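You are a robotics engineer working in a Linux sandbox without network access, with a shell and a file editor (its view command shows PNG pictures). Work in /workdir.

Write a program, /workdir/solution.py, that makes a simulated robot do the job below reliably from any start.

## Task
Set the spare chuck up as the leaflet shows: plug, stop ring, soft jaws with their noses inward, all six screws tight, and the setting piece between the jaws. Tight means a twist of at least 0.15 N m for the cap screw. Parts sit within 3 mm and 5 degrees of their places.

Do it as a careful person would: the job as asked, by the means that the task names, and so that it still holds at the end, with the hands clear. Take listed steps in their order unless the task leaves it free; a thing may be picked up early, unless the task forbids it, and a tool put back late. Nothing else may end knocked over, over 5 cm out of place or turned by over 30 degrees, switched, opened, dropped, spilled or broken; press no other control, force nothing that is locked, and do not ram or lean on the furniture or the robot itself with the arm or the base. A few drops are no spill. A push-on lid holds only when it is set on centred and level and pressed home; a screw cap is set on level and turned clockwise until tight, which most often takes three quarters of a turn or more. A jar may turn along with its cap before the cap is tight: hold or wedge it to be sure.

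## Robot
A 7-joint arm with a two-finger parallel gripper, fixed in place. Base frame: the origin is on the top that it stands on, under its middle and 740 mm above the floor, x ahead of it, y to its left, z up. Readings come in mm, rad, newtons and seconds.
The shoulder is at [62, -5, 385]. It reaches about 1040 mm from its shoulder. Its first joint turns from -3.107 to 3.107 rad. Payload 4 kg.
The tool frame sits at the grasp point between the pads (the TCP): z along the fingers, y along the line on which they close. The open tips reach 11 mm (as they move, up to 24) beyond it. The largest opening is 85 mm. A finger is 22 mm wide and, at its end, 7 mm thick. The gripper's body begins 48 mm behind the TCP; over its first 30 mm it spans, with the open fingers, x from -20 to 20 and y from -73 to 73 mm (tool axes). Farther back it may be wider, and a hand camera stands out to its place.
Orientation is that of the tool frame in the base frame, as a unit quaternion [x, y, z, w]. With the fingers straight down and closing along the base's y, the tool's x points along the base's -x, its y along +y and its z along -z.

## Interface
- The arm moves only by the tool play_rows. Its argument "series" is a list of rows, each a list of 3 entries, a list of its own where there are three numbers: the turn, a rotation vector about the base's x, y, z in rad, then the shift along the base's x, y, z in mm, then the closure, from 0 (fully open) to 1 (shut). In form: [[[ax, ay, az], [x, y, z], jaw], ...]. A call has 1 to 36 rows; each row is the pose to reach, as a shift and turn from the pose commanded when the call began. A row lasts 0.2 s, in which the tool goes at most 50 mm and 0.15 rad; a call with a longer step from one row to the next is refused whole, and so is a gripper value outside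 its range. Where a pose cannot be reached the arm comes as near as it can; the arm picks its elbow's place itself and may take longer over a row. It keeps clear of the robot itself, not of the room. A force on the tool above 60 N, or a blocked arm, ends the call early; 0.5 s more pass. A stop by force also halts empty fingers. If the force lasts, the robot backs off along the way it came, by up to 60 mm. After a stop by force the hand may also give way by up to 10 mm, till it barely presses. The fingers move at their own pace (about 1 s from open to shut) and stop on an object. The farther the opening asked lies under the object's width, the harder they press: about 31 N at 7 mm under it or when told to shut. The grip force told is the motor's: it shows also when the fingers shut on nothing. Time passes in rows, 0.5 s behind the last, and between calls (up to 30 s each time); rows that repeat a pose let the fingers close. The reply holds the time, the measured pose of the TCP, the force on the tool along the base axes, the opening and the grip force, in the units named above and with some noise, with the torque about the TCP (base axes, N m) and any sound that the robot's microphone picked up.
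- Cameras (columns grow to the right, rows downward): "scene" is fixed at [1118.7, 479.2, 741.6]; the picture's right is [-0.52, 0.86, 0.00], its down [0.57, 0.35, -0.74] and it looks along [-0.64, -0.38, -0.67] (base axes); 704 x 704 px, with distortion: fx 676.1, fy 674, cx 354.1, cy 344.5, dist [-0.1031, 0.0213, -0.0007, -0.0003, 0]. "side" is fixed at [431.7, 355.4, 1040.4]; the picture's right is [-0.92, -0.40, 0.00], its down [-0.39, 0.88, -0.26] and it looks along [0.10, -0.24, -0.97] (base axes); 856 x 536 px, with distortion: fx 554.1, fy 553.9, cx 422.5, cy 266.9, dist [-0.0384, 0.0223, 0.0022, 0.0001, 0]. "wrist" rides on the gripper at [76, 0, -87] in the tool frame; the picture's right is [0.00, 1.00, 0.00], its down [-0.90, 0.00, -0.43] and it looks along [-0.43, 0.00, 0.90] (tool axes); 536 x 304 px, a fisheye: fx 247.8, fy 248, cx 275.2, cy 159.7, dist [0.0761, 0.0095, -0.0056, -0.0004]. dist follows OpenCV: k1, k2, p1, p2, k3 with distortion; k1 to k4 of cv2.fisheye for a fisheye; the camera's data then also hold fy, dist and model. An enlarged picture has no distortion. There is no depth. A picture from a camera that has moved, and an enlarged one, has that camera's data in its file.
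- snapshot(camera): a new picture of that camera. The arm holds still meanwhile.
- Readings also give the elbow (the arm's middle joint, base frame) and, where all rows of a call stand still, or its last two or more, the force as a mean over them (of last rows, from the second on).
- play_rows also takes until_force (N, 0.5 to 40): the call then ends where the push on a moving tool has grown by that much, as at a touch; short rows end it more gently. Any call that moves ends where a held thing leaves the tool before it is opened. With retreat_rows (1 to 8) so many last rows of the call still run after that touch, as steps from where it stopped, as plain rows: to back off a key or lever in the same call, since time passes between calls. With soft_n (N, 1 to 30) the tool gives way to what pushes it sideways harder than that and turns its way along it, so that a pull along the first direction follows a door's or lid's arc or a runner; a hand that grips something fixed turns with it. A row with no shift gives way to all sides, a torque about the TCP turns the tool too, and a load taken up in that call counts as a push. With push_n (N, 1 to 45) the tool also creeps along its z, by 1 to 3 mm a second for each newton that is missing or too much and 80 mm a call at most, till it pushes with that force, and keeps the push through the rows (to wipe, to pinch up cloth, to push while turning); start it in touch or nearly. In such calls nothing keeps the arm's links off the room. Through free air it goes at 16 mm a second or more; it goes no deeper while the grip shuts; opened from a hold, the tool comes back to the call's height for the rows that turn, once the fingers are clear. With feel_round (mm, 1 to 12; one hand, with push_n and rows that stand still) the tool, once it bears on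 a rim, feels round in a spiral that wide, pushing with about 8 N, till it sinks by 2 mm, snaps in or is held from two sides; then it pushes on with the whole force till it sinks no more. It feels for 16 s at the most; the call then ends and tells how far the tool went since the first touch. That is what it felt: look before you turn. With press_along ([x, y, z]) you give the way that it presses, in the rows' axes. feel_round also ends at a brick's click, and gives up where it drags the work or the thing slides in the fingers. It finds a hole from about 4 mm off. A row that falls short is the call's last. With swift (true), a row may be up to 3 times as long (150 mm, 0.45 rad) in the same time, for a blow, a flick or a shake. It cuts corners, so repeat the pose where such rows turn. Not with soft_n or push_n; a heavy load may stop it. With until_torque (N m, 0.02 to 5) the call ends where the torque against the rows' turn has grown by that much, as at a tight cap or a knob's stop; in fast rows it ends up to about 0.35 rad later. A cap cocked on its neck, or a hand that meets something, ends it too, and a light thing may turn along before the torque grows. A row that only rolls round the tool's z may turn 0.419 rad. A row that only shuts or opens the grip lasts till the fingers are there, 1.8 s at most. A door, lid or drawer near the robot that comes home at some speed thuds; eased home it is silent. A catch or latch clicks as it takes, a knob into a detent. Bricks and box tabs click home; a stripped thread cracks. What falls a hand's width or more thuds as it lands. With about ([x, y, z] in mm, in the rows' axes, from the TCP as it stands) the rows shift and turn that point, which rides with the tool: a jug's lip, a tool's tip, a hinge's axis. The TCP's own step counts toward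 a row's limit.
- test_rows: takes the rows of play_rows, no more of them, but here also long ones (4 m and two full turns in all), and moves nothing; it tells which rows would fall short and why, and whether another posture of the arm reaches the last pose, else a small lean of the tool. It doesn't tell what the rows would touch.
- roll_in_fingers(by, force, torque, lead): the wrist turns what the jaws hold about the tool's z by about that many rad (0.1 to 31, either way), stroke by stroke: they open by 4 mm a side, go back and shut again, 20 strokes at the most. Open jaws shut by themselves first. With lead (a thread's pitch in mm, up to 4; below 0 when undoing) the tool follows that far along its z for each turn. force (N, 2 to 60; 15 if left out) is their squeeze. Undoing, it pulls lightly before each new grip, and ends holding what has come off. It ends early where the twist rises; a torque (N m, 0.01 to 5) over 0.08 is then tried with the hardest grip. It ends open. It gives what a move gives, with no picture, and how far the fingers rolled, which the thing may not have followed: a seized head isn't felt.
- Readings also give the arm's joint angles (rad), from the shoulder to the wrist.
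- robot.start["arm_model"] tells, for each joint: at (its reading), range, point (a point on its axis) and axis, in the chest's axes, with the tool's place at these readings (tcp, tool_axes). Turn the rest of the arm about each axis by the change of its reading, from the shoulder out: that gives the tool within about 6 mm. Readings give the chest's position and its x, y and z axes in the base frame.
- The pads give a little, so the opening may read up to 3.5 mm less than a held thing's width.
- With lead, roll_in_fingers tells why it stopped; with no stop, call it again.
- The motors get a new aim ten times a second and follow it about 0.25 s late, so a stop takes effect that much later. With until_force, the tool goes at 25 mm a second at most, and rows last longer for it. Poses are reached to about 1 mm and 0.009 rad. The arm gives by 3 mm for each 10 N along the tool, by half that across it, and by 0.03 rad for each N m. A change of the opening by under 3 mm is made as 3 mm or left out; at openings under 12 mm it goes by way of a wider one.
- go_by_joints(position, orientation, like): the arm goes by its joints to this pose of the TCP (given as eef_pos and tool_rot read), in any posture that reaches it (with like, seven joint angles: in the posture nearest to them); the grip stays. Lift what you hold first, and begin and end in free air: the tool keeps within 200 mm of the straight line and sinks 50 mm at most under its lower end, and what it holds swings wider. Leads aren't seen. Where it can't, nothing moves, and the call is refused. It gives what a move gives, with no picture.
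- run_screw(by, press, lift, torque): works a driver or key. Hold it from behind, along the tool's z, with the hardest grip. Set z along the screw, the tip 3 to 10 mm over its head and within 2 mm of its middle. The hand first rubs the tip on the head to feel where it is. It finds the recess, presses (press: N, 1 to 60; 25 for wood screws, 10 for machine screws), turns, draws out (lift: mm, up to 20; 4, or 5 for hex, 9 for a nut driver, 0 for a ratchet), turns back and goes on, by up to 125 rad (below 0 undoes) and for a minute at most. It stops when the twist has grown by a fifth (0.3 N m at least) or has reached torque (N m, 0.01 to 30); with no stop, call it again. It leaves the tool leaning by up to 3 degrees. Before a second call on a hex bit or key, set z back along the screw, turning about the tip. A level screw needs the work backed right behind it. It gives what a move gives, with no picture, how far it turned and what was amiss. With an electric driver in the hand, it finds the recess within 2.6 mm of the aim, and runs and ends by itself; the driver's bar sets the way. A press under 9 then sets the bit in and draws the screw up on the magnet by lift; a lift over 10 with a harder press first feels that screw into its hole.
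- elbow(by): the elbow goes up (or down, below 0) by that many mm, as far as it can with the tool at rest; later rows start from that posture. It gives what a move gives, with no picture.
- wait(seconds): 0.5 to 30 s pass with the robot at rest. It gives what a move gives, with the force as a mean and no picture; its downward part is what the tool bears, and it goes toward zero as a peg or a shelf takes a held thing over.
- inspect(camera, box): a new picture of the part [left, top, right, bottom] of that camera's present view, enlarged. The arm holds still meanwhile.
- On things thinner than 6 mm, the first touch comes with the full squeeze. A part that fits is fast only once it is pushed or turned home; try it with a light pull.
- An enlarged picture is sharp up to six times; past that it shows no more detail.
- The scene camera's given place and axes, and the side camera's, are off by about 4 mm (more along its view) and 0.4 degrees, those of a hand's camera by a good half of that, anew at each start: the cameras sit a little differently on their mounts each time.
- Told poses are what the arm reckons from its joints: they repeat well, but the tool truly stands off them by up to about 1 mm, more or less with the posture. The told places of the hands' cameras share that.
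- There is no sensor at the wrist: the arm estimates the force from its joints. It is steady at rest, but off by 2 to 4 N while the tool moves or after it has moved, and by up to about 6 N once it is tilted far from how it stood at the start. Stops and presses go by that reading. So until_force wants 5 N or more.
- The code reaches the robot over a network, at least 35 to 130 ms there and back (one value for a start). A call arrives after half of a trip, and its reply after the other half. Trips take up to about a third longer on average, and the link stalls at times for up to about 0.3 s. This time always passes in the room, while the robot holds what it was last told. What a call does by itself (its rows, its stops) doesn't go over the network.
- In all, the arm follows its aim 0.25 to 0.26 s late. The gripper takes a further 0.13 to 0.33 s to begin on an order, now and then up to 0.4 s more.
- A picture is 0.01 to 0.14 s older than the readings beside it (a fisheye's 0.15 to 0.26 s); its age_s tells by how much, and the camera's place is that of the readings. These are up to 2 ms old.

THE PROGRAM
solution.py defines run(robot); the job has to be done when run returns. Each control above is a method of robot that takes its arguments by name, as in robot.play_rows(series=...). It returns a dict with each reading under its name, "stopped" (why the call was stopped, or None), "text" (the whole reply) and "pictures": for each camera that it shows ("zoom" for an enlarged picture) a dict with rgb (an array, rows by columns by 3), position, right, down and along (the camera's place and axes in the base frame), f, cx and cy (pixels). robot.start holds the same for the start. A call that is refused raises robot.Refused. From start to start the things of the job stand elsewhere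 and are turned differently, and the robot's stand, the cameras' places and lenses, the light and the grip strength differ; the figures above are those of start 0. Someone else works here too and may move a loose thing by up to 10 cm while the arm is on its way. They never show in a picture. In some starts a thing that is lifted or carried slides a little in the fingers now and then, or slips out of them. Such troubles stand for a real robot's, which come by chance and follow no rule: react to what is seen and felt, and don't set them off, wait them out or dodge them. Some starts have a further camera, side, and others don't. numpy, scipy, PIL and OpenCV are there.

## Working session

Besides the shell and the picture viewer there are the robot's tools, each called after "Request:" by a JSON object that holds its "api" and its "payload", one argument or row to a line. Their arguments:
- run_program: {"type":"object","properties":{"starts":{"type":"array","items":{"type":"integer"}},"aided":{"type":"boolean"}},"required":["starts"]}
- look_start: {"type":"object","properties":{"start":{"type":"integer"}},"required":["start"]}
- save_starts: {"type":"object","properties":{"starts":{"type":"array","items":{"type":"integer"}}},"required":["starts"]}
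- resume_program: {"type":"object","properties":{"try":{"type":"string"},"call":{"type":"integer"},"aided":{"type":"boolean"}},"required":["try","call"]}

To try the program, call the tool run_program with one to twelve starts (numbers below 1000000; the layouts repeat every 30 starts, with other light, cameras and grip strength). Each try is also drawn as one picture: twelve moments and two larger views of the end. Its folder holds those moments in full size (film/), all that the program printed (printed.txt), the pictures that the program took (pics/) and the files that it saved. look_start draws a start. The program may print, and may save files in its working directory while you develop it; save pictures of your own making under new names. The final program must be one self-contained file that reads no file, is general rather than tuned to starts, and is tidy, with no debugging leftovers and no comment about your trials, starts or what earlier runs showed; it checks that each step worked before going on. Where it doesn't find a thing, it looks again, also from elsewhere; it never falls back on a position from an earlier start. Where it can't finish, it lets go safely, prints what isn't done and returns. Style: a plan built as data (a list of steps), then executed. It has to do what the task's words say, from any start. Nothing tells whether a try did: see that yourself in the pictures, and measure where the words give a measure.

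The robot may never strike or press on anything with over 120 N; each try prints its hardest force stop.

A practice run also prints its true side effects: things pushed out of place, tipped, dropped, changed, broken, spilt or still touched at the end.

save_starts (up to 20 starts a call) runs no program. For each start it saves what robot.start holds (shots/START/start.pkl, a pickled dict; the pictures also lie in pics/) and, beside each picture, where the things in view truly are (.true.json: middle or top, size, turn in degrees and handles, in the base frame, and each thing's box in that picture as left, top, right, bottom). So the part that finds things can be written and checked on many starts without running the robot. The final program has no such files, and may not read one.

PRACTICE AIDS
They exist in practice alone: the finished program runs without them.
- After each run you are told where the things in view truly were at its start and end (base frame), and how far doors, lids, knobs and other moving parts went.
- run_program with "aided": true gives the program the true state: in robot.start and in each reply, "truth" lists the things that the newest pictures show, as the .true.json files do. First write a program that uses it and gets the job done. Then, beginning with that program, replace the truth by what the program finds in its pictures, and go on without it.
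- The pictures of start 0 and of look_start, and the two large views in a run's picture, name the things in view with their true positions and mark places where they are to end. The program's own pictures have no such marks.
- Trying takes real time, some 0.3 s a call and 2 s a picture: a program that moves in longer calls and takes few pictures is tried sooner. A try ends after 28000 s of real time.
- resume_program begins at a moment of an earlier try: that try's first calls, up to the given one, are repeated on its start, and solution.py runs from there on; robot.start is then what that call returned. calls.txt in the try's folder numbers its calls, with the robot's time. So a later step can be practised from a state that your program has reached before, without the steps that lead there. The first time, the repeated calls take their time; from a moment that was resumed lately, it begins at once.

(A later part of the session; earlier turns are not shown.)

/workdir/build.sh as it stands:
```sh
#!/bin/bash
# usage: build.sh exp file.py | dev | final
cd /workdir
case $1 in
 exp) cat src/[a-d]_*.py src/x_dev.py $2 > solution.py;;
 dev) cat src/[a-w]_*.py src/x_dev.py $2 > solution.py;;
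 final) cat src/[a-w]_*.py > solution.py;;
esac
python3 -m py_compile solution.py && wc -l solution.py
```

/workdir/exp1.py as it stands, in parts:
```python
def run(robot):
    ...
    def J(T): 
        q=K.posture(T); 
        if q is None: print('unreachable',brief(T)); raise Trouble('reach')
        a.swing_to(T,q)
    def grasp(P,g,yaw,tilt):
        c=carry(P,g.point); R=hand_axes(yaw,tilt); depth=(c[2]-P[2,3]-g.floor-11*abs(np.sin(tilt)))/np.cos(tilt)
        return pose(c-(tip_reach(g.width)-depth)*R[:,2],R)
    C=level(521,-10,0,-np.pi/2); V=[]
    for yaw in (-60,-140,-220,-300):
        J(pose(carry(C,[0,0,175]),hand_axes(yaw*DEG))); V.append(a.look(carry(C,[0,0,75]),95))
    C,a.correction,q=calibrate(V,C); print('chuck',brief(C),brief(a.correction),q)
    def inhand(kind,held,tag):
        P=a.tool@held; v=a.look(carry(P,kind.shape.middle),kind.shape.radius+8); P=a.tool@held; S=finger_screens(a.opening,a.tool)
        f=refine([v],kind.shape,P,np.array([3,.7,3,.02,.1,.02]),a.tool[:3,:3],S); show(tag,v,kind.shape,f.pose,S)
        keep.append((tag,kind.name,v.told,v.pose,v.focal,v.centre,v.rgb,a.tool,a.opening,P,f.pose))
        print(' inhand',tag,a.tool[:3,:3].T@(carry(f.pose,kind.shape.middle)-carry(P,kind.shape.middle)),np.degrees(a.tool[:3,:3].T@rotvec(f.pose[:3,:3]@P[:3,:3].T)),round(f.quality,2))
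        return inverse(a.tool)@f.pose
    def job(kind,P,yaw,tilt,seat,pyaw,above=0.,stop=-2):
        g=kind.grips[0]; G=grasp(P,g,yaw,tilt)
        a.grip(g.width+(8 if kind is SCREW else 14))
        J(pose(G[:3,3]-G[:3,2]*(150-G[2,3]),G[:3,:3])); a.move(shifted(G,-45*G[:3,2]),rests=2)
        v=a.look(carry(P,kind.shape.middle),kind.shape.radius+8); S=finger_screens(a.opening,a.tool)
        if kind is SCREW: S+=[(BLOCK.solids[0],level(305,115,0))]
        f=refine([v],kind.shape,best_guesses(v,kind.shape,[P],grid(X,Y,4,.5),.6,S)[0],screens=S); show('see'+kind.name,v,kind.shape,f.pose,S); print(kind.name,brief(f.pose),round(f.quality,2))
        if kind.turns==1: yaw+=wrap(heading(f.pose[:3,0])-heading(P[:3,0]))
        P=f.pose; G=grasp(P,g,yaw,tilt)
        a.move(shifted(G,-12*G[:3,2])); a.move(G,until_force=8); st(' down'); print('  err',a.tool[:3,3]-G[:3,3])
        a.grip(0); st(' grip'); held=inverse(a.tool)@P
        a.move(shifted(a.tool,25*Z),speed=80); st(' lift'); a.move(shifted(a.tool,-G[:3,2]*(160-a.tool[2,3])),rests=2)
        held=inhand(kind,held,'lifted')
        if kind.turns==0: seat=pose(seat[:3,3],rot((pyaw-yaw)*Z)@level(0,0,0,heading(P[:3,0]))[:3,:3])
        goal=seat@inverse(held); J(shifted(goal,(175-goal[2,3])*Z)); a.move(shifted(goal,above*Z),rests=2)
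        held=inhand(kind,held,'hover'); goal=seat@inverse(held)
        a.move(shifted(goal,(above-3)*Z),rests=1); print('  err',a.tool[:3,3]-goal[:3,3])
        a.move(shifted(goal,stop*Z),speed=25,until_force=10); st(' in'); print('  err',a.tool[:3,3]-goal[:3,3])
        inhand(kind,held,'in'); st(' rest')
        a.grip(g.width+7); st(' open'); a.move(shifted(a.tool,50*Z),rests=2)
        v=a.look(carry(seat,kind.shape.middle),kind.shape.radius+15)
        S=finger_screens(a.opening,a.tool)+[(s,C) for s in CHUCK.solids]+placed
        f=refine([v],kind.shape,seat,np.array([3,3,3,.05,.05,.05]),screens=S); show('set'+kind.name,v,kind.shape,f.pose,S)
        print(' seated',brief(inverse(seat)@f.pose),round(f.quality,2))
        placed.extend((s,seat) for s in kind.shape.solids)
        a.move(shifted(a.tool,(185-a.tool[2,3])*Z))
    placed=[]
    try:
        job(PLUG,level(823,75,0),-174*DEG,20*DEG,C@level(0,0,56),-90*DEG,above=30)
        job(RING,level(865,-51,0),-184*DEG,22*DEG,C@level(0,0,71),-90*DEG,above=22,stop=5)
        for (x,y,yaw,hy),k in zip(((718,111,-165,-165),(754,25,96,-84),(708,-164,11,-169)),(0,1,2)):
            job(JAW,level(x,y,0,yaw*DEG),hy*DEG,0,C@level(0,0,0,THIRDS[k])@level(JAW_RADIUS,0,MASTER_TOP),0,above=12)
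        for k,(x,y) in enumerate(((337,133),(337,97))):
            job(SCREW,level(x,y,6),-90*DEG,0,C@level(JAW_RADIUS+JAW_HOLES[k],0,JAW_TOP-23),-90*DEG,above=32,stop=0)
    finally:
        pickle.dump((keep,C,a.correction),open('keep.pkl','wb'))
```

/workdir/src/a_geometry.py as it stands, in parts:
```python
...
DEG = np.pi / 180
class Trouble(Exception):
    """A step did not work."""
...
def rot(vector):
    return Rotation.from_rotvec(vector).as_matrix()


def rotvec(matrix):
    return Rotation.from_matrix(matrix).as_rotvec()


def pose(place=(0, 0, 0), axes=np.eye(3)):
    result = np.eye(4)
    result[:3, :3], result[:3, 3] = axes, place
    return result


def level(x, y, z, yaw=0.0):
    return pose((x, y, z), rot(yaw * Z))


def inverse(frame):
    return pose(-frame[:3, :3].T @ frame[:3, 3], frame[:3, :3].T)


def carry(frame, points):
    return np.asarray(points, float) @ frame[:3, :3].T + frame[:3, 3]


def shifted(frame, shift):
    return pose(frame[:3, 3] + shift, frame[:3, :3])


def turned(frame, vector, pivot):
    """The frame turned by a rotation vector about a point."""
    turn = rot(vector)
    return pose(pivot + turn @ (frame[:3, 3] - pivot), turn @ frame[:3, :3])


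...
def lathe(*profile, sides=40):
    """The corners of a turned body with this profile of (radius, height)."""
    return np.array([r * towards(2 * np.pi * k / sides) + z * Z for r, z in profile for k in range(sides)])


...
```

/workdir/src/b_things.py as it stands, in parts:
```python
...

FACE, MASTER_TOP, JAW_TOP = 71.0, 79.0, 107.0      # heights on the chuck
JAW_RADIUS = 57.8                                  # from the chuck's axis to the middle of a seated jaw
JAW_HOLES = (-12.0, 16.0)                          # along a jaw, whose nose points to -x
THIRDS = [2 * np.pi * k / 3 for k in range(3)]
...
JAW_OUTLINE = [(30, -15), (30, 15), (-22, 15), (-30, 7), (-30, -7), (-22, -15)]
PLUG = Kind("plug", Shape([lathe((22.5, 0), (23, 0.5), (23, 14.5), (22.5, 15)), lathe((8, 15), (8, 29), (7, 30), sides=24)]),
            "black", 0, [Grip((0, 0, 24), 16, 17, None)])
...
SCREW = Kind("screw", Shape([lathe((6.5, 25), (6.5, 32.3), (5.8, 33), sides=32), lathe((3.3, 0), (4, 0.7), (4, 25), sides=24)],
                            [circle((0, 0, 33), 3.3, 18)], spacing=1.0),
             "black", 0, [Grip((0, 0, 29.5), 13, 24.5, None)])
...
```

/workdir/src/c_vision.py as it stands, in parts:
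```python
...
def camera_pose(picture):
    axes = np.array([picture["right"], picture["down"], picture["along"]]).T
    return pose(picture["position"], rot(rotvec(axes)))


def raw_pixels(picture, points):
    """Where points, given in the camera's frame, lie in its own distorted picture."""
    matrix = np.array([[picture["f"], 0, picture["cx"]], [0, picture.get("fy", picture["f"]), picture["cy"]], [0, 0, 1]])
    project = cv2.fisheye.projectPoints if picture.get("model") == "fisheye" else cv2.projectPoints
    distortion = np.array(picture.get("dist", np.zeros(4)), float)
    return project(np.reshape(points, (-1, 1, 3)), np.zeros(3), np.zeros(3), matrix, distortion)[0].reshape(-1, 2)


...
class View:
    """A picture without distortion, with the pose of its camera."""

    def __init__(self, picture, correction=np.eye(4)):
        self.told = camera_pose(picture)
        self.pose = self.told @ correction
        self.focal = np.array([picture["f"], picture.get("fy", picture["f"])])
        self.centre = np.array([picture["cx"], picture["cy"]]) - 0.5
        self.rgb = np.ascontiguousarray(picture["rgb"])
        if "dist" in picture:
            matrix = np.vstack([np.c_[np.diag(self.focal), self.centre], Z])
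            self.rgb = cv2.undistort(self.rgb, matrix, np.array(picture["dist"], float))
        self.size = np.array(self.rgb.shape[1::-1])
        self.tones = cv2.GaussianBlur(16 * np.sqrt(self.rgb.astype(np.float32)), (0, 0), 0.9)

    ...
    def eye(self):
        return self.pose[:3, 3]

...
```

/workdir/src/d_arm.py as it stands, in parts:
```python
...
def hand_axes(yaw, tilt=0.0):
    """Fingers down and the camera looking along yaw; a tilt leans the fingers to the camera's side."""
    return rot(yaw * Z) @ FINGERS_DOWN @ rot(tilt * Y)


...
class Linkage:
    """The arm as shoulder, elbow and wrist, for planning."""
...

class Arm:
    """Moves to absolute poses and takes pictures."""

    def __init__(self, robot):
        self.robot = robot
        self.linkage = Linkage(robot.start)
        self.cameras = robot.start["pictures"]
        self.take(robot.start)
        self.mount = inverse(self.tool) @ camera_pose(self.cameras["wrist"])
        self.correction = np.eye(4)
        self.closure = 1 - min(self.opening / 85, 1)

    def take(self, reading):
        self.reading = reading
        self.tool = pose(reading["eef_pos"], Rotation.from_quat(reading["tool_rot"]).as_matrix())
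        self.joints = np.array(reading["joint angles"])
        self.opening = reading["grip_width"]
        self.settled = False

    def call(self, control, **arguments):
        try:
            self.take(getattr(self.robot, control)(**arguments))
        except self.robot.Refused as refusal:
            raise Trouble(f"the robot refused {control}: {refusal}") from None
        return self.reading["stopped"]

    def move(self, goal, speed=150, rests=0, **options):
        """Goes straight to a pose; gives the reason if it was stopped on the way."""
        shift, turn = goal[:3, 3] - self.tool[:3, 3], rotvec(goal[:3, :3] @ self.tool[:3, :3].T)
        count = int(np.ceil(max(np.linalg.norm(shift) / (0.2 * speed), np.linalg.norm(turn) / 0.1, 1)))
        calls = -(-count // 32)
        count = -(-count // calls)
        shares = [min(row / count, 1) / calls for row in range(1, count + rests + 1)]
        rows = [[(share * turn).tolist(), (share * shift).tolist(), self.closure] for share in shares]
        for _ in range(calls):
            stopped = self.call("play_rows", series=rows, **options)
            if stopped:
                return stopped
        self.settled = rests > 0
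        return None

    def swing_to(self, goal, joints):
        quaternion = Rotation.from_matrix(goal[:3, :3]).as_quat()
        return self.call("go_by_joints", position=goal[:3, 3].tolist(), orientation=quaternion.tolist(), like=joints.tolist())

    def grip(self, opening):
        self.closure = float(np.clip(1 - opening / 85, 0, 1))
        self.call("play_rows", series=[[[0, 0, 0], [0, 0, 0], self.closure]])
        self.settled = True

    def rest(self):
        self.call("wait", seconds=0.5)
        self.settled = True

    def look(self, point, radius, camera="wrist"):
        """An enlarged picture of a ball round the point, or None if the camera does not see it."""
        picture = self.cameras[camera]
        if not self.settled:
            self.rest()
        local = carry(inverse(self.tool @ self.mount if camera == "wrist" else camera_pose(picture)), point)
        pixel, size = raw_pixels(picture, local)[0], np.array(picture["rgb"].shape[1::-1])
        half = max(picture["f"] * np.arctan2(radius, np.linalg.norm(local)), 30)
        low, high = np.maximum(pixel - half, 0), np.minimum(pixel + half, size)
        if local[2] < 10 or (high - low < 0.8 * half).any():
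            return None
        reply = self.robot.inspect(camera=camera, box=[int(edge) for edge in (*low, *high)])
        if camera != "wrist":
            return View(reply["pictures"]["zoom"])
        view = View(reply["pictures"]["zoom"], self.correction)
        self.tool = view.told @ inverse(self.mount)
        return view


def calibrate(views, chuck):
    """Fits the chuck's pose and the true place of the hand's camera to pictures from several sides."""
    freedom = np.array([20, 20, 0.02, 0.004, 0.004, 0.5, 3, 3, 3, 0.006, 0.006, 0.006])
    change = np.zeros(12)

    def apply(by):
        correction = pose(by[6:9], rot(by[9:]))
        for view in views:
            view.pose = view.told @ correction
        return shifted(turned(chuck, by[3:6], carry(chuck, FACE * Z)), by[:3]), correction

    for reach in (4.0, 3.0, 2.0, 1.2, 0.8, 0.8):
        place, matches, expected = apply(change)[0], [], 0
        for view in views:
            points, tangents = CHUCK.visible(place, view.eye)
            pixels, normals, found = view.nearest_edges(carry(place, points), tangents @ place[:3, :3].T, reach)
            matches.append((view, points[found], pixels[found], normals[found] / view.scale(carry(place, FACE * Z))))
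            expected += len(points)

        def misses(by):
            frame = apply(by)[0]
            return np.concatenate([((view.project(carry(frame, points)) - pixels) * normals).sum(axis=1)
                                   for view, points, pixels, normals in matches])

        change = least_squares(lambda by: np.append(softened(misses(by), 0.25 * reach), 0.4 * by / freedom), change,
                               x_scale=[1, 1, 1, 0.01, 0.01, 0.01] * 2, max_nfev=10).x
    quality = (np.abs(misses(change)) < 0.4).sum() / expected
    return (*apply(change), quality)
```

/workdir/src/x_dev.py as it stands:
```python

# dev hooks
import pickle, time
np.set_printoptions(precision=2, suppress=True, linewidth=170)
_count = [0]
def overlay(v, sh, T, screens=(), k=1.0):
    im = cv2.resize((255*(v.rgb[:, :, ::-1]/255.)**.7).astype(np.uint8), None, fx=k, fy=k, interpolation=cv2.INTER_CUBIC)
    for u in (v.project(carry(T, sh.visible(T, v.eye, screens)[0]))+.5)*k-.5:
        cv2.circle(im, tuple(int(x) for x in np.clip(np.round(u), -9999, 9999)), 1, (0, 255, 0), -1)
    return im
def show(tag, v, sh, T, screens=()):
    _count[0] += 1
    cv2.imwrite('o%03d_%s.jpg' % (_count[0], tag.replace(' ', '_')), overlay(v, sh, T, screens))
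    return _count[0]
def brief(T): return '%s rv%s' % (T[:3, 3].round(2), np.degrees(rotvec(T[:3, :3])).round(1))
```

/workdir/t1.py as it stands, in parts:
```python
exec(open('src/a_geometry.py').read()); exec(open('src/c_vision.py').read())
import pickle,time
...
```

```bash
cd /workdir; cat > tmp/m.py <<'EOF'
import pickle,glob
exec(''.join(open(f).read() for f in sorted(glob.glob('src/[a-d]_*.py'))+['src/x_dev.py']))
for s in list(range(18))+[48]+list(range(19,30)):
    st=pickle.load(open(f'shots/{s}/start.pkl','rb'))
    T=pose(st['eef_pos'],Rotation.from_quat(st['tool_rot']).as_matrix()); w=st['pictures']['wrist']
    M=inverse(T)@camera_pose(w)
    print(s,st['eef_pos'],st['tool_rot'],w['position'],brief(M), list(st['pictures']), w['rgb'].shape, round(w['f'],1))
print({k:v for k,v in w.items() if k!='rgb'})
print(st.keys()); print(st['arm_model'])
EOF
python3 tmp/m.py; cat runs/007_start0/pics/*.json | head -50; ls runs/007_start0/pics | head
```

```text
0 [509.8, 289.4, 301.8] [0.001, 1.0, 0.0, 0.0] [435.3 290.  389.7] [ 74.5    0.45 -87.9 ] rv[-19.9 -19.9  88.4] ['scene', 'wrist', 'side'] (304, 536, 3) 247.8
1 [372.8, -275.7, 324.8] [-0.002, 1.0, 0.0, 0.0] [ 296.6 -275.2  412.5] [ 76.2   0.8 -87.7] rv[-19.9 -19.9  88.4] ['scene', 'wrist', 'side'] (304, 536, 3) 247.8
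2 [456.9, 53.5, 375.5] [0.001, 1.0, 0.0, 0.001] [381.3  54.6 462.8] [ 75.43   0.95 -87.45] rv[-19.9 -20.   88.4] ['scene', 'wrist', 'side'] (304, 536, 3) 247.8
3 [229.8, -425.8, 329.1] [0.001, 1.0, 0.0, -0.001] [ 155.1 -425.8  416.9] [ 74.88  -0.15 -87.65] rv[-20.1 -20.   88.3] ['scene', 'wrist', 'side'] (304, 536, 3) 247.8
4 [518.9, -162.4, 284.4] [0.0, 1.0, 0.0, 0.0] [ 443.6 -163.2  372. ] [ 75.3  -0.8 -87.6] rv[-20.  -20.1  88.3] ['scene', 'wrist', 'side'] (304, 536, 3) 247.8
5 [451.4, 87.6, 381.2] [0.001, 1.0, 0.0, 0.0] [375.2  88.7 469. ] [ 76.2    0.95 -87.8 ] rv[-20.  -20.   88.4] ['scene', 'wrist', 'side'] (304, 536, 3) 247.8
6 [520.0, 241.5, 378.7] [0.0, 1.0, 0.0, 0.0] [443.6 240.5 466.4] [ 76.4  -1.  -87.7] rv[-20.  -20.   88.5] ['scene', 'wrist', 'side'] (304, 536, 3) 247.8
7 [520.4, 216.2, 288.1] [0.0, 1.0, 0.0, 0.0] [443.9 215.  376. ] [ 76.5  -1.2 -87.9] rv[-20.  -19.9  88.5] ['scene', 'wrist', 'side'] (304, 536, 3) 247.8
8 [259.0, 347.0, 312.2] [0.0, 1.0, 0.0, 0.0] [182.2 347.2 400. ] [ 76.8   0.2 -87.8] rv[-19.9 -19.9  88.4] ['scene', 'wrist', 'side'] (304, 536, 3) 247.8
9 [503.5, -204.9, 300.3] [-0.001, 1.0, 0.0, 0.001] [ 427.1 -205.9  388. ] [ 76.23  -0.85 -87.85] rv[-19.8 -20.   88.4] ['scene', 'wrist', 'side'] (304, 536, 3) 247.8
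10 [556.8, -153.5, 315.5] [0.0, 1.0, -0.001, 0.0] [ 480.4 -153.5  403.1] [ 76.4   -0.18 -87.6 ] rv[-20.1 -20.   88.4] ['scene', 'wrist', 'side'] (304, 536, 3) 247.8
11 [500.9, -51.8, 313.2] [0.0, 1.0, 0.0, 0.0] [425.2 -50.6 400.9] [ 75.7   1.2 -87.7] rv[-20.  -20.   88.4] ['scene', 'wrist', 'side'] (304, 536, 3) 247.8
12 [105.6, 488.7, 331.3] [-0.001, 1.0, -0.001, 0.001] [ 30.4 487.4 419.1] [ 75.03  -1.33 -87.95] rv[-20.  -20.   88.4] ['scene', 'wrist', 'side'] (304, 536, 3) 247.8
13 [574.2, 187.8, 353.0] [0.0, 1.0, 0.001, 0.0] [499.4 186.5 440.5] [ 74.8   -1.12 -87.5 ] rv[-19.9 -20.   88.3] ['scene', 'wrist', 'side'] (304, 536, 3) 247.8
14 [465.2, 167.9, 289.0] [0.0, 1.0, 0.0, 0.0] [388.7 166.9 376.9] [ 76.5  -1.  -87.9] rv[-20.  -20.1  88.4] ['scene', 'wrist', 'side'] (304, 536, 3) 247.8
15 [88.5, 417.9, 296.7] [0.0, 1.0, 0.0, 0.0] [ 13.7 418.4 384.1] [ 74.8   0.5 -87.4] rv[-20.  -20.1  88.4] ['scene', 'wrist', 'side'] (304, 536, 3) 247.8
16 [445.0, 213.2, 289.4] [-0.001, 1.0, 0.001, 0.001] [369.  213.9 376.8] [ 75.82   1.03 -87.55] rv[-19.9 -19.9  88.3] ['scene', 'wrist', 'side'] (304, 536, 3) 247.8
17 [538.5, 73.2, 289.1] [0.001, 1.0, 0.0, 0.001] [463.4  74.2 376.7] [ 74.93   0.85 -87.75] rv[-19.9 -19.9  88.5] ['scene', 'wrist', 'side'] (304, 536, 3) 247.8
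48 [397.0, 208.7, 284.9] [0.0, 1.0, 0.0, 0.0] [320.5 208.1 372.4] [ 76.5  -0.6 -87.5] rv[-20.  -20.   88.4] ['scene', 'wrist', 'side'] (304, 536, 3) 247.8
19 [315.1, 378.5, 371.6] [-0.001, 1.0, 0.0, 0.0] [238.2 378.4 459.6] [ 76.9    0.05 -88.  ] rv[-20.1 -19.9  88.5] ['scene', 'wrist', 'side'] (304, 536, 3) 247.8
20 [527.7, 131.7, 296.8] [0.0, 1.0, 0.0, 0.001] [453.2 131.2 384.2] [ 74.33  -0.5  -87.55] rv[-20.  -20.   88.5] ['scene', 'wrist', 'side'] (304, 536, 3) 247.8
21 [340.9, 360.3, 279.6] [0.0, 1.0, 0.0, 0.0] [264.1 359.9 367.3] [ 76.8  -0.4 -87.7] rv[-20.  -20.   88.3] ['scene', 'wrist', 'side'] (304, 536, 3) 247.8
22 [542.1, -226.3, 288.8] [0.0, 1.0, 0.0, 0.0] [ 467.4 -226.6  376.5] [ 74.7  -0.3 -87.7] rv[-20.  -20.   88.4] ['scene', 'wrist', 'side'] (304, 536, 3) 247.8
23 [343.3, 309.4, 273.6] [0.0, 1.0, 0.0, 0.0] [269.  308.8 361.3] [ 74.3  -0.6 -87.7] rv[-20.  -19.9  88.4] ['scene', 'wrist', 'side'] (304, 536, 3) 247.8
24 [328.4, 432.4, 272.2] [0.0, 1.0, -0.001, 0.0] [253.8 432.2 360.2] [ 74.6   -0.38 -88.  ] rv[-20.  -20.   88.4] ['scene', 'wrist', 'side'] (304, 536, 3) 247.8
25 [311.4, 344.7, 322.7] [0.0, 1.0, 0.001, 0.0] [236.1 343.7 410.3] [ 75.3   -0.82 -87.6 ] rv[-19.9 -20.1  88.4] ['scene', 'wrist', 'side'] (304, 536, 3) 247.8
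26 [69.0, 423.5, 353.8] [0.0, 1.0, 0.0, 0.0] [ -6.6 424.8 441.4] [ 75.6   1.3 -87.6] rv[-19.9 -20.1  88.4] ['scene', 'wrist', 'side'] (304, 536, 3) 247.8
27 [542.9, 20.2, 307.1] [0.0, 1.0, 0.001, 0.001] [466.2  21.  395.1] [ 76.52   0.98 -88.15] rv[-19.9 -20.   88.3] ['scene', 'wrist', 'side'] (304, 536, 3) 247.8
28 [516.2, 167.3, 300.5] [0.0, 1.0, 0.0, -0.001] [440.8 166.5 388.4] [ 75.58  -0.8  -87.75] rv[-20.  -20.   88.4] ['scene', 'wrist', 'side'] (304, 536, 3) 247.8
29 [-31.6, -445.0, 328.9] [0.0, 1.0, 0.0, 0.0] [-108.  -444.3  416.5] [ 76.4   0.7 -87.6] rv[-19.9 -20.   88.4] ['scene', 'wrist', 'side'] (304, 536, 3) 247.8
{'position': array([-108. , -444.3,  416.5]), 'right': array([ 0.,  1., -0.]), 'down': array([0.9 , 0.  , 0.43]), 'along': array([ 0.43, -0.  , -0.9 ]), 'f': 247.8, 'cx': 275.2, 'cy': 159.7, 'fy': 248.0, 'dist': array([ 0.08,  0.01, -0.01, -0.  ]), 'model': 'fisheye', 'age_s': 0.235}
dict_keys(['stopped', 'text', 'time_s', 'eef_pos', 'tool_rot', 'force', 'moment', 'grip_width', 'gripper_force', 'joint angles', 'elbow', 'chest position', 'chest axes', 'pictures', 'arm_model'])
{'at': [-1.72212, 0.4112, 0.07871, 1.59314, -0.03491, 1.13795, -1.33273], 'range': [[-3.05433, 3.05433], [-2.19911, 2.19911], [-3.05433, 3.05433], [0.03491, 2.53073], [-3.05433, 3.05433], [-2.04204, 2.04204], [-3.05433, 3.05433]], 'point': [[60.0, 0.0, -128.3], [54.7, 0.8, 0.0], [35.7, -81.4, 192.9], [29.3, -165.9, 385.5], [-9.2, -351.3, 298.0], [-31.7, -444.8, 253.7], [-31.5, -445.0, 86.2]], 'axis': [[0.0, 0.0, 1.0], [0.9886, -0.1507, 0.0], [0.0602, 0.3952, -0.9166], [0.9747, -0.2215, -0.0315], [0.2141, 0.8825, 0.4188], [0.9718, -0.2359, 0.0003], [-0.0001, 0.0007, 1.0]], 'slides': [False, False, False, False, False, False, False], 'tcp': [-31.5, -445.1, -55.8], 'tool_axes': [[-1.0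, 0.0001, -0.0001], [0.0001, 1.0, -0.0007], [0.0001, -0.0007, -1.0]]}
{"position": [1118.7, 479.2, 741.6], "right": [-0.5179, 0.8555, 0.0], "down": [0.5732, 0.347, -0.7423], "along": [-0.635, -0.3844, -0.6701], "f": 676.1, "cx": 354.1, "cy": 344.5, "fy": 674.0, "dist": [-0.1031, 0.0213, -0.0007, -0.0003, 0], "model": "radial", "age_s": 0.066}{"position": [431.7, 355.4, 1040.4], "right": [-0.9155, -0.4024, 0.0], "down": [-0.3885, 0.8839, -0.2606], "along": [0.1048, -0.2385, -0.9655], "f": 554.1, "cx": 422.5, "cy": 266.9, "fy": 553.9, "dist": [-0.0384, 0.0223, 0.0022, 0.0001, 0], "model": "radial", "age_s": 0.095}{"position": [435.3, 290.0, 389.7], "right": [0.0016, 1.0, 0.0], "down": [0.9034, -0.0015, 0.4289], "along": [0.4289, -0.0007, -0.9034], "f": 247.8, "cx": 275.2, "cy": 159.7, "fy": 248.0, "dist": [0.0761, 0.0095, -0.0056, -0.0004], "model": "fisheye", "age_s": 0.233}{"position": [520.9, -142.8, 237.8], "right": [-1.0, -0.0018, -0.002], "down": [-0.0025, 0.9034, 0.4287], "along": [0.0011, 0.4287, -0.9034], "f": 1125.6, "cx": 273.6, "cy": 78.0, "age_s": 0.24}{"position": [521.3, -142.8, 231.9], "right": [-1.0, -0.002, -0.002], "down": [-0.0027, 0.9036, 0.4285], "along": [0.0009, 0.4285, -0.9036], "f": 1132.6, "cx": 271.4, "cy": 77.1, "age_s": 0.224}{"position": [640.5, 58.4, 237.9], "right": [0.4986, -0.8668, 0.0008], "down": [-0.7815, -0.449, 0.4333], "along": [-0.3752, -0.2167, -0.9013], "f": 1136.1, "cx": 276.1, "cy": 74.0, "age_s": 0.214}{"position": [641.2, 58.8, 231.1], "right": [0.4988, -0.8667, 0.0007], "down": [-0.7813, -0.4492, 0.4335], "along": [-0.3754, -0.2167, -0.9011], "f": 1131.4, "cx": 276.1, "cy": 77.0, "age_s": 0.232}{"position": [403.1, 58.5, 237.3], "right": [0.5035, 0.864, -0.0014], "down": [0.7787, -0.4532, 0.4339], "along": [0.3742, -0.2196,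 -0.901], "f": 1131.4, "cx": 276.1, "cy": 77.0, "age_s": 0.222}{"position": [403.0, 58.5, 231.2], "right": [0.5031, 0.8642, -0.0014], "down": [0.779, -0.4527, 0.4339], "along": [0.3744, -0.2195, -0.9009], "f": 1131.4, "cx": 276.1, "cy": 77.0, "age_s": 0.227}000_scene.json
000_scene.png
000_side.json
000_side.png
000_wrist.json
000_wrist.png
007_zoom.json
007_zoom.png
014_zoom.json
014_zoom.png
```

```bash
cd /workdir
python3 - <<'EOF'
import re
p='src/d_arm.py'; s=open(p).read()
i=s.index('class Arm:'); j=s.index('def calibrate')
s=s[:i]+'''class Arm:
    """Moves to absolute poses and takes pictures."""

    def __init__(self, robot):
        self.robot = robot
        self.linkage = Linkage(robot.start)
        self.cameras = robot.start["pictures"]
        self.take(robot.start)
        self.aim = self.tool = pose(self.tool[:3, 3], rot(rotvec(np.transpose(robot.start["arm_model"]["tool_axes"]))))
        self.mount = self.told_mount = inverse(self.tool) @ camera_pose(self.cameras["wrist"])
        self.closure = 1 - min(self.opening / 85, 1)

    def take(self, reading):
        self.reading = reading
        self.tool = pose(reading["eef_pos"], Rotation.from_quat(reading["tool_rot"]).as_matrix())
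        self.joints = np.array(reading["joint angles"])
        self.opening = reading["grip_width"]
        self.settled = False

    def call(self, control, aim=None, **arguments):
        """Runs a control. The aim is the pose that it leaves commanded, from which the next rows count."""
        try:
            self.take(getattr(self.robot, control)(**arguments))
        except self.robot.Refused as refusal:
            raise Trouble(f"the robot refused {control}: {refusal}") from None
        stopped = self.reading["stopped"]
        self.aim = self.tool if stopped or aim is None else aim
        return stopped

    def move(self, goal, speed=150, rests=0, **options):
        """Goes straight to a pose; gives the reason if it was stopped on the way."""
        start = self.aim
        shift, turn = goal[:3, 3] - start[:3, 3], rotvec(goal[:3, :3] @ start[:3, :3].T)
        count = int(np.ceil(max(np.linalg.norm(shift) / (0.2 * speed), np.linalg.norm(turn) / 0.1, 1)))
        calls = -(-count // 32)
        count = -(-count // calls)
        shares = [min(row / count, 1) / calls for row in range(1, count + rests + 1)]
        rows = [[(share * turn).tolist(), (share * shift).tolist(), self.closure] for share in shares]
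        for done in np.arange(1, calls + 1) / calls:
            aim = pose(start[:3, 3] + done * shift, rot(done * turn) @ start[:3, :3])
            stopped = self.call("play_rows", aim, series=rows, **options)
            if stopped:
                return stopped
        self.settled = rests > 0
        return None

    def swing_to(self, goal, joints):
        quaternion = Rotation.from_matrix(goal[:3, :3]).as_quat()
        return self.call("go_by_joints", goal, position=goal[:3, 3].tolist(), orientation=quaternion.tolist(), like=joints.tolist())

    def grip(self, opening):
        self.closure = float(np.clip(1 - opening / 85, 0, 1))
        self.call("play_rows", self.aim, series=[[[0, 0, 0], [0, 0, 0], self.closure]])
        self.settled = True

    def rest(self):
        self.call("wait", self.aim, seconds=0.5)
        self.settled = True

    def look(self, point, radius, camera="wrist"):
        """An enlarged picture of a ball round the point, or None if the camera does not see it."""
        picture = self.cameras[camera]
        if not self.settled:
            self.rest()
        local = carry(inverse(self.tool @ self.mount if camera == "wrist" else camera_pose(picture)), point)
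        pixel, size = raw_pixels(picture, local)[0], np.array(picture["rgb"].shape[1::-1])
        half = max(picture["f"] * np.arctan2(radius, np.linalg.norm(local)), 30)
        low, high = np.maximum(pixel - half, 0), np.minimum(pixel + half, size)
        if local[2] < 10 or (high - low < 0.8 * half).any():
            return None
        self.call("inspect", self.aim, camera=camera, box=[int(edge) for edge in (*low, *high)])
        self.settled = True
        view = View(self.reading["pictures"]["zoom"])
        if camera == "wrist":
            view.tool = self.tool = pose(self.tool[:3, 3], view.pose[:3, :3] @ self.told_mount[:3, :3].T)
            view.pose = self.tool @ self.mount
        return view


'''+s[j:]
s=s.replace('def calibrate(views, chuck):','def calibrate(views, chuck, mount):').replace('''        correction = pose(by[6:9], rot(by[9:]))
        for view in views:
            view.pose = view.told @ correction
        return shifted(turned(chuck, by[3:6], carry(chuck, FACE * Z)), by[:3]), correction''','''        true_mount = mount @ pose(by[6:9], rot(by[9:]))
        for view in views:
            view.pose = view.tool @ true_mount
        return shifted(turned(chuck, by[3:6], carry(chuck, FACE * Z)), by[:3]), true_mount''')
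open(p,'w').write(s)
p='src/c_vision.py'; s=open(p).read()
s=s.replace('''    def __init__(self, picture, correction=np.eye(4)):
        self.told = camera_pose(picture)
        self.pose = self.told @ correction
''','''    def __init__(self, picture):
        self.pose = camera_pose(picture)
''')
open(p,'w').write(s)
p='src/b_things.py'; s=open(p).read()
s=s.replace('FACE, MASTER_TOP, JAW_TOP = 71.0, 79.0, 107.0 ','FACE, MASTER_TOP, JAW_TOP = 70.0, 79.0, 107.0 ').replace('JAW_RADIUS = 57.8','JAW_RADIUS = 58.0')
s=s.replace('lathe((22.5, 0), (23, 0.5), (23, 14.5), (22.5, 15)), lathe((8, 15),','lathe((22.5, 0), (23, 0.5), (23, 15.5), (22.5, 16)), lathe((8, 16),')
open(p,'w').write(s)
EOF
cat > tmp/m.py <<'EOF'
import pickle,glob
exec(''.join(open(f).read() for f in sorted(glob.glob('src/[a-d]_*.py'))+['src/x_dev.py']))
np.set_printoptions(precision=4)
for s in list(range(12)):
    st=pickle.load(open(f'shots/{s}/start.pkl','rb'))
    A=np.array(st['arm_model']['tool_axes']); w=st['pictures']['wrist']
    print(s,rotvec(A.T@Rotation.from_quat(st['tool_rot']).as_matrix().T),rotvec(A@camera_pose(w)[:3,:3]),rotvec(A.T@camera_pose(w)[:3,:3]), np.array(st['arm_model']['tcp'])+st['chest position']-st['eef_pos'])
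EOF
python3 tmp/m.py
```

```text
0 [0.0005 0.0007 0.001 ] [-0.3477 -0.3487  1.5431] [-0.3466 -0.3476  1.5433] [-0.   0.2  0. ]
1 [-0.0006  0.0002 -0.0005] [-0.3485 -0.3475  1.5432] [-0.3482 -0.3472  1.5433] [ 0.  -0.2  0.1]
2 [-0.      0.0002  0.0003] [-0.3479 -0.3499  1.5434] [-0.3508 -0.3528  1.5429] [ 0.  -0.1 -0.1]
3 [ 0.0005 -0.0003  0.0006] [-0.3501 -0.3494  1.5421] [-0.3474 -0.3467  1.5425] [-0.1  0.1  0.2]
4 [ 0.     -0.0001  0.0002] [-0.3487 -0.3513  1.5415] [-0.3489 -0.3515  1.5415] [-0.4  0.1  0. ]
5 [0.0002 0.0005 0.0007] [-0.3485 -0.3494  1.5427] [-0.3477 -0.3486  1.5428] [-0.2  0.1 -0.3]
6 [ 0.0007  0.0001 -0.0008] [-0.3485 -0.3487  1.5428] [-0.3483 -0.3486  1.5429] [0.1 0.2 0.1]
7 [ 0.0005 -0.0001 -0.0002] [-0.3481 -0.3476  1.5442] [-0.3482 -0.3477  1.5442] [-0.3  0.1  0.1]
8 [-0.0002  0.0001 -0.0001] [-0.3483 -0.3481  1.5435] [-0.3481 -0.3479  1.5435] [-0.1 -0.2  0.1]
9 [-0.0007  0.0002 -0.0008] [-0.3469 -0.349   1.5423] [-0.3497 -0.3518  1.5419] [0.1 0.  0.4]
10 [ 0.0011 -0.0001  0.0003] [-0.3494 -0.3504  1.5425] [-0.3496 -0.3505  1.5425] [-0.1 -0.1  0.1]
11 [ 0.0001  0.0004 -0.0003] [-0.3501 -0.3494  1.5425] [-0.3494 -0.3488  1.5426] [-0.1  0.1  0.1]
```

```bash
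cd /workdir; python3 - <<'EOF'
p='src/d_arm.py'; s=open(p).read()
s=s.replace('''self.aim = self.tool = pose(self.tool[:3, 3], rot(rotvec(np.transpose(robot.start["arm_model"]["tool_axes"]))))''','self.aim = self.tool')
open(p,'w').write(s)
s=open('exp1.py').read()
s=s.replace("C,a.correction,q=calibrate(V,C); print('chuck',brief(C),brief(a.correction),q)","C,a.mount,q=calibrate(V,C,a.mount); print('chuck',brief(C),brief(a.mount),q)")
s=s.replace("keep.append((tag,kind.name,v.told,v.pose,","keep.append((tag,kind.name,v.pose,")
s=s.replace("pickle.dump((keep,C,a.correction)","pickle.dump((keep,C,a.mount)")
s=s.replace("shifted(a.tool,","shifted(a.aim,")
s=s.replace("C@level(0,0,56)","C@level(0,0,54)").replace("C@level(0,0,71)","C@level(0,0,70)")
s=s.replace("""        for k,(x,y) in enumerate(((337,133),(337,97))):
            job(SCREW,level(x,y,6),-90*DEG,0,C@level(JAW_RADIUS+JAW_HOLES[k],0,JAW_TOP-23),-90*DEG,above=32,stop=0)
""","""        for k,(x,y) in enumerate(((337,133),(337,97),(305,133),(305,97),(273,133),(273,97))):
            job(SCREW,level(x,y,6),-90*DEG,0,C@level(0,0,0,THIRDS[k//2])@level(JAW_RADIUS+JAW_HOLES[k%2],0,JAW_TOP-22),-90*DEG,above=32,stop=0)
        J(pose((400,-50,260),hand_axes(-90*DEG)))
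        print(repr(C),repr(a.mount))
""")
open('exp1.py','w').write(s)
EOF
./build.sh exp exp1.py
```

```text
658 solution.py
```

Request:
{"api": "run_program", "payload": {
  "starts": [0]
}}

```text
start 0: the program crashed; ended at 3 s after 3 calls; force stops 0; side effects: none; picture: runs/008_start0/film.png
truly, at the start (base frame, mm): bore plug middle [823.0, 75.0, 15.0], turned 31.0 degrees; stop ring middle [865.0, -51.0, 8.0], turned -35.0 degrees; setting piece middle [207.0, 50.0, 20.0], turned -21.0 degrees; soft jaw middle [718.0, 111.0, 14.0], turned -165.0 degrees; soft jaw middle [754.0, 25.0, 14.0], turned 96.0 degrees; soft jaw middle [708.0, -164.0, 14.0], turned 11.0 degrees; cap screw middle [337.0, 133.0, 23.0], turned 0.0 degrees; cap screw middle [305.0, 133.0, 23.0], turned 0.0 degrees; cap screw middle [273.0, 133.0, 23.0], turned 0.0 degrees; cap screw middle [337.0, 97.0, 23.0], turned 0.0 degrees; cap screw middle [305.0, 97.0, 23.0], turned 0.0 degrees; cap screw middle [273.0, 97.0, 23.0], turned 0.0 degrees; t-handle hex key middle [320.0, -50.0, 64.0], turned 180.0 degrees
truly, at the end (base frame, mm): bore plug middle [823.0, 75.0, 15.0], turned 31.0 degrees; stop ring middle [865.0, -51.0, 8.0], turned -35.0 degrees; setting piece middle [207.0, 50.0, 20.0], turned -21.0 degrees; soft jaw middle [718.0, 111.0, 14.0], turned -165.0 degrees; soft jaw middle [754.0, 25.0, 14.0], turned 96.0 degrees; soft jaw middle [708.0, -164.0, 14.0], turned 11.0 degrees; cap screw middle [337.0, 133.0, 23.0], turned 0.0 degrees; cap screw middle [305.0, 133.0, 23.0], turned 0.0 degrees; cap screw middle [273.0, 133.0, 23.0], turned 0.0 degrees; cap screw middle [337.0, 97.0, 23.0], turned 0.0 degrees; cap screw middle [305.0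, 97.0, 23.0], turned 0.0 degrees; cap screw middle [273.0, 97.0, 23.0], turned 0.0 degrees; t-handle hex key middle [320.0, -50.0, 64.0], turned 180.0 degrees; leaflet middle [410.0, -316.0, 133.0], turned -176.0 degrees
Traceback (most recent call last):
  File "solution.py", line 613, in run
    J(pose(carry(C,[0,0,175]),hand_axes(yaw*DEG))); V.append(a.look(carry(C,[0,0,75]),95))
                                                             ~~~~~~^^^^^^^^^^^^^^^^^^^^^^
  File "solution.py", line 547, in look
    self.call("inspect", self.aim, camera=camera, box=[int(edge) for edge in (*low, *high)])
    ~~~~~~~~~^^^^^^^^^^^^^^^^^^^^^^^^^^^^^^^^^^^^^^^^^^^^^^^^^^^^^^^^^^^^^^^^^^^^^^^^^^^^^^^
  File "solution.py", line 499, in call
    self.take(getattr(self.robot, control)(**arguments))
    ~~~~~~~~~^^^^^^^^^^^^^^^^^^^^^^^^^^^^^^^^^^^^^^^^^^^
  File "solution.py", line 491, in take
    self.tool = pose(reading["eef_pos"], Rotation.from_quat(reading["tool_rot"]).as_matrix())
                     ~~~~~~~^^^^^^^^^^^
KeyError: 'eef_pos'
```

```bash
cd /workdir; python3 - <<'EOF'
p='src/d_arm.py'; s=open(p).read()
s=s.replace('''        self.call("inspect", self.aim, camera=camera, box=[int(edge) for edge in (*low, *high)])
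        self.settled = True
        view = View(self.reading["pictures"]["zoom"])
''','''        view = View(self.robot.inspect(camera=camera, box=[int(edge) for edge in (*low, *high)])["pictures"]["zoom"])
''')
open(p,'w').write(s)
EOF
./build.sh exp exp1.py
```

```text
656 solution.py
```

Request:
{"api": "run_program", "payload": {
  "starts": [0]
}}

```text
start 0: the program crashed; ended at 290 s after 223 calls; force stops 0; side effects: none; picture: runs/009_start0/film.png
truly, at the start (base frame, mm): bore plug middle [823.0, 75.0, 15.0], turned 31.0 degrees; stop ring middle [865.0, -51.0, 8.0], turned -35.0 degrees; setting piece middle [207.0, 50.0, 20.0], turned -21.0 degrees; soft jaw middle [718.0, 111.0, 14.0], turned -165.0 degrees; soft jaw middle [754.0, 25.0, 14.0], turned 96.0 degrees; soft jaw middle [708.0, -164.0, 14.0], turned 11.0 degrees; cap screw middle [337.0, 133.0, 23.0], turned 0.0 degrees; cap screw middle [305.0, 133.0, 23.0], turned 0.0 degrees; cap screw middle [273.0, 133.0, 23.0], turned 0.0 degrees; cap screw middle [337.0, 97.0, 23.0], turned 0.0 degrees; cap screw middle [305.0, 97.0, 23.0], turned 0.0 degrees; cap screw middle [273.0, 97.0, 23.0], turned 0.0 degrees; t-handle hex key middle [320.0, -50.0, 64.0], turned 180.0 degrees
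truly, at the end (base frame, mm): bore plug middle [520.0, -10.0, 69.0], turned 115.0 degrees; stop ring middle [520.0, -10.0, 78.0], turned 59.0 degrees; setting piece middle [207.0, 50.0, 20.0], turned -21.0 degrees; soft jaw middle [520.0, -68.0, 93.0], turned -90.0 degrees; soft jaw middle [570.0, 19.0, 93.0], turned 30.0 degrees; soft jaw middle [470.0, 19.0, 93.0], turned 150.0 degrees; cap screw middle [520.0, -56.0, 95.0], turned 0.0 degrees; cap screw middle [560.0, 13.0, 95.0], turned 0.0 degrees; cap screw middle [480.0, 13.0, 95.0], turned -1.0 degrees; cap screw middle [520.0, -84.0, 95.0], turned 0.0 degrees; cap screw middle [584.0, 27.0, 95.0], turned 3.0 degrees; cap screw middle [273.0, 97.0, 23.0], turned 0.0 degrees; t-handle hex key middle [320.0, -50.0, 64.0], turned 180.0 degrees; leaflet middle [410.0, -316.0, 133.0], turned -176.0 degrees
96.7, 80.0] [0.8, -0.2, -0.8] [0.18, 0.1, -0.03] 13.3 30.4 None []
 inhand lifted [ 0.75 -0.13 -2.1 ] [-0.52 -1.51 -0.  ] 0.77
 inhand hover [-0.19 -0.05  0.19] [-0.35  0.03 -0.02] 0.65
  err [-0.1  -0.31 29.26]
 in 260.9 [584.4, 25.1, 131.7] [-0.2, 0.5, 0.9] [0.06, -0.04, -0.01] 13.3 31.3 None []
  err [ 0.2  -0.21 -0.34]
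 inhand in [ 1.21  0.08 -0.6 ] [-0.45  4.13 -0.02] 0.52
 rest 262.0 [584.2, 25.1, 131.8] [-0.2, 0.5, 0.3] [0.08, -0.03, 0.0] 13.3 30.7 None []
 open 263.5 [584.2, 25.2, 131.8] [-0.1, 0.7, 0.5] [0.04, -0.02, -0.01] 19.6 0.0 None []
 seated [ 0.25 -1.81 -0.62] rv[-1.5 -0.2  0. ] 0.29
screw [273.15 132.5    6.14] rv[-0.   0.   0.1] 0.62
 down 273.5 [272.9, 132.0, 54.8] [-0.5, 0.3, -0.7] [0.01, -0.01, 0.13] 19.6 0.0 None []
  err [-0.25 -0.5  -0.27]
 grip 274.9 [272.7, 131.9, 54.7] [-0.3, 0.4, -0.4] [-0.02, 0.02, 0.14] 13.3 30.7 None []
 lift 275.8 [273.6, 132.3, 79.4] [-0.9, -0.5, -1.6] [0.16, -0.08, 0.23] 13.3 31.2 None []
 inhand lifted [ 0.59 -0.09 -1.74] [-0.69 -1.64 -0.03] 0.7
 inhand hover [ 0.15 -0.05 -0.3 ] [-0.02 -0.33 -0.06] 0.78
  err [-0.38 -0.59 28.9 ]
 in 284.2 [480.2, 10.3, 131.7] [-0.2, -1.4, 0.5] [0.39, -0.07, -0.02] 13.3 30.7 None []
  err [ 0.02 -0.29  0.2 ]
 inhand in [ 1.04 -0.02 -0.33] [-0.01  4.22 -0.01] 0.58
 rest 285.3 [480.3, 10.4, 131.7] [-0.5, -1.4, 0.2] [0.4, -0.08, -0.03] 13.3 30.7 None []
 open 287.1 [480.3, 10.4, 131.6] [-0.4, -1.4, 0.3] [0.41, -0.08, -0.04] 19.6 0.0 None []
 seated [ 0.73  1.88 -0.39] rv[-0.2 -1.  -0.1] 0.75
unreachable [273.  97. 150.] rv[127.3 127.3   0. ]
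Traceback (most recent call last):
  File "solution.py", line 652, in run
    job(SCREW,level(x,y,6),-90*DEG,0,C@level(0,0,0,THIRDS[k//2])@level(JAW_RADIUS+JAW_HOLES[k%2],0,JAW_TOP-22),-90*DEG,above=32,stop=0)
    ~~~^^^^^^^^^^^^^^^^^^^^^^^^^^^^^^^^^^^^^^^^^^^^^^^^^^^^^^^^^^^^^^^^^^^^^^^^^^^^^^^^^^^^^^^^^^^^^^^^^^^^^^^^^^^^^^^^^^^^^^^^^^^^^^^^
  File "solution.py", line 622, in job
    J(pose(G[:3,3]-G[:3,2]*(150-G[2,3]),G[:3,:3])); a.move(shifted(G,-45*G[:3,2]),rests=2)
    ~^^^^^^^^^^^^^^^^^^^^^^^^^^^^^^^^^^^^^^^^^^^^^
  File "solution.py", line 604, in J
    if q is None: print('unreachable',brief(T)); raise Trouble('reach')
                                                 ^^^^^^^^^^^^^^^^^^^^^^
<run_path>.Trouble: reach
```

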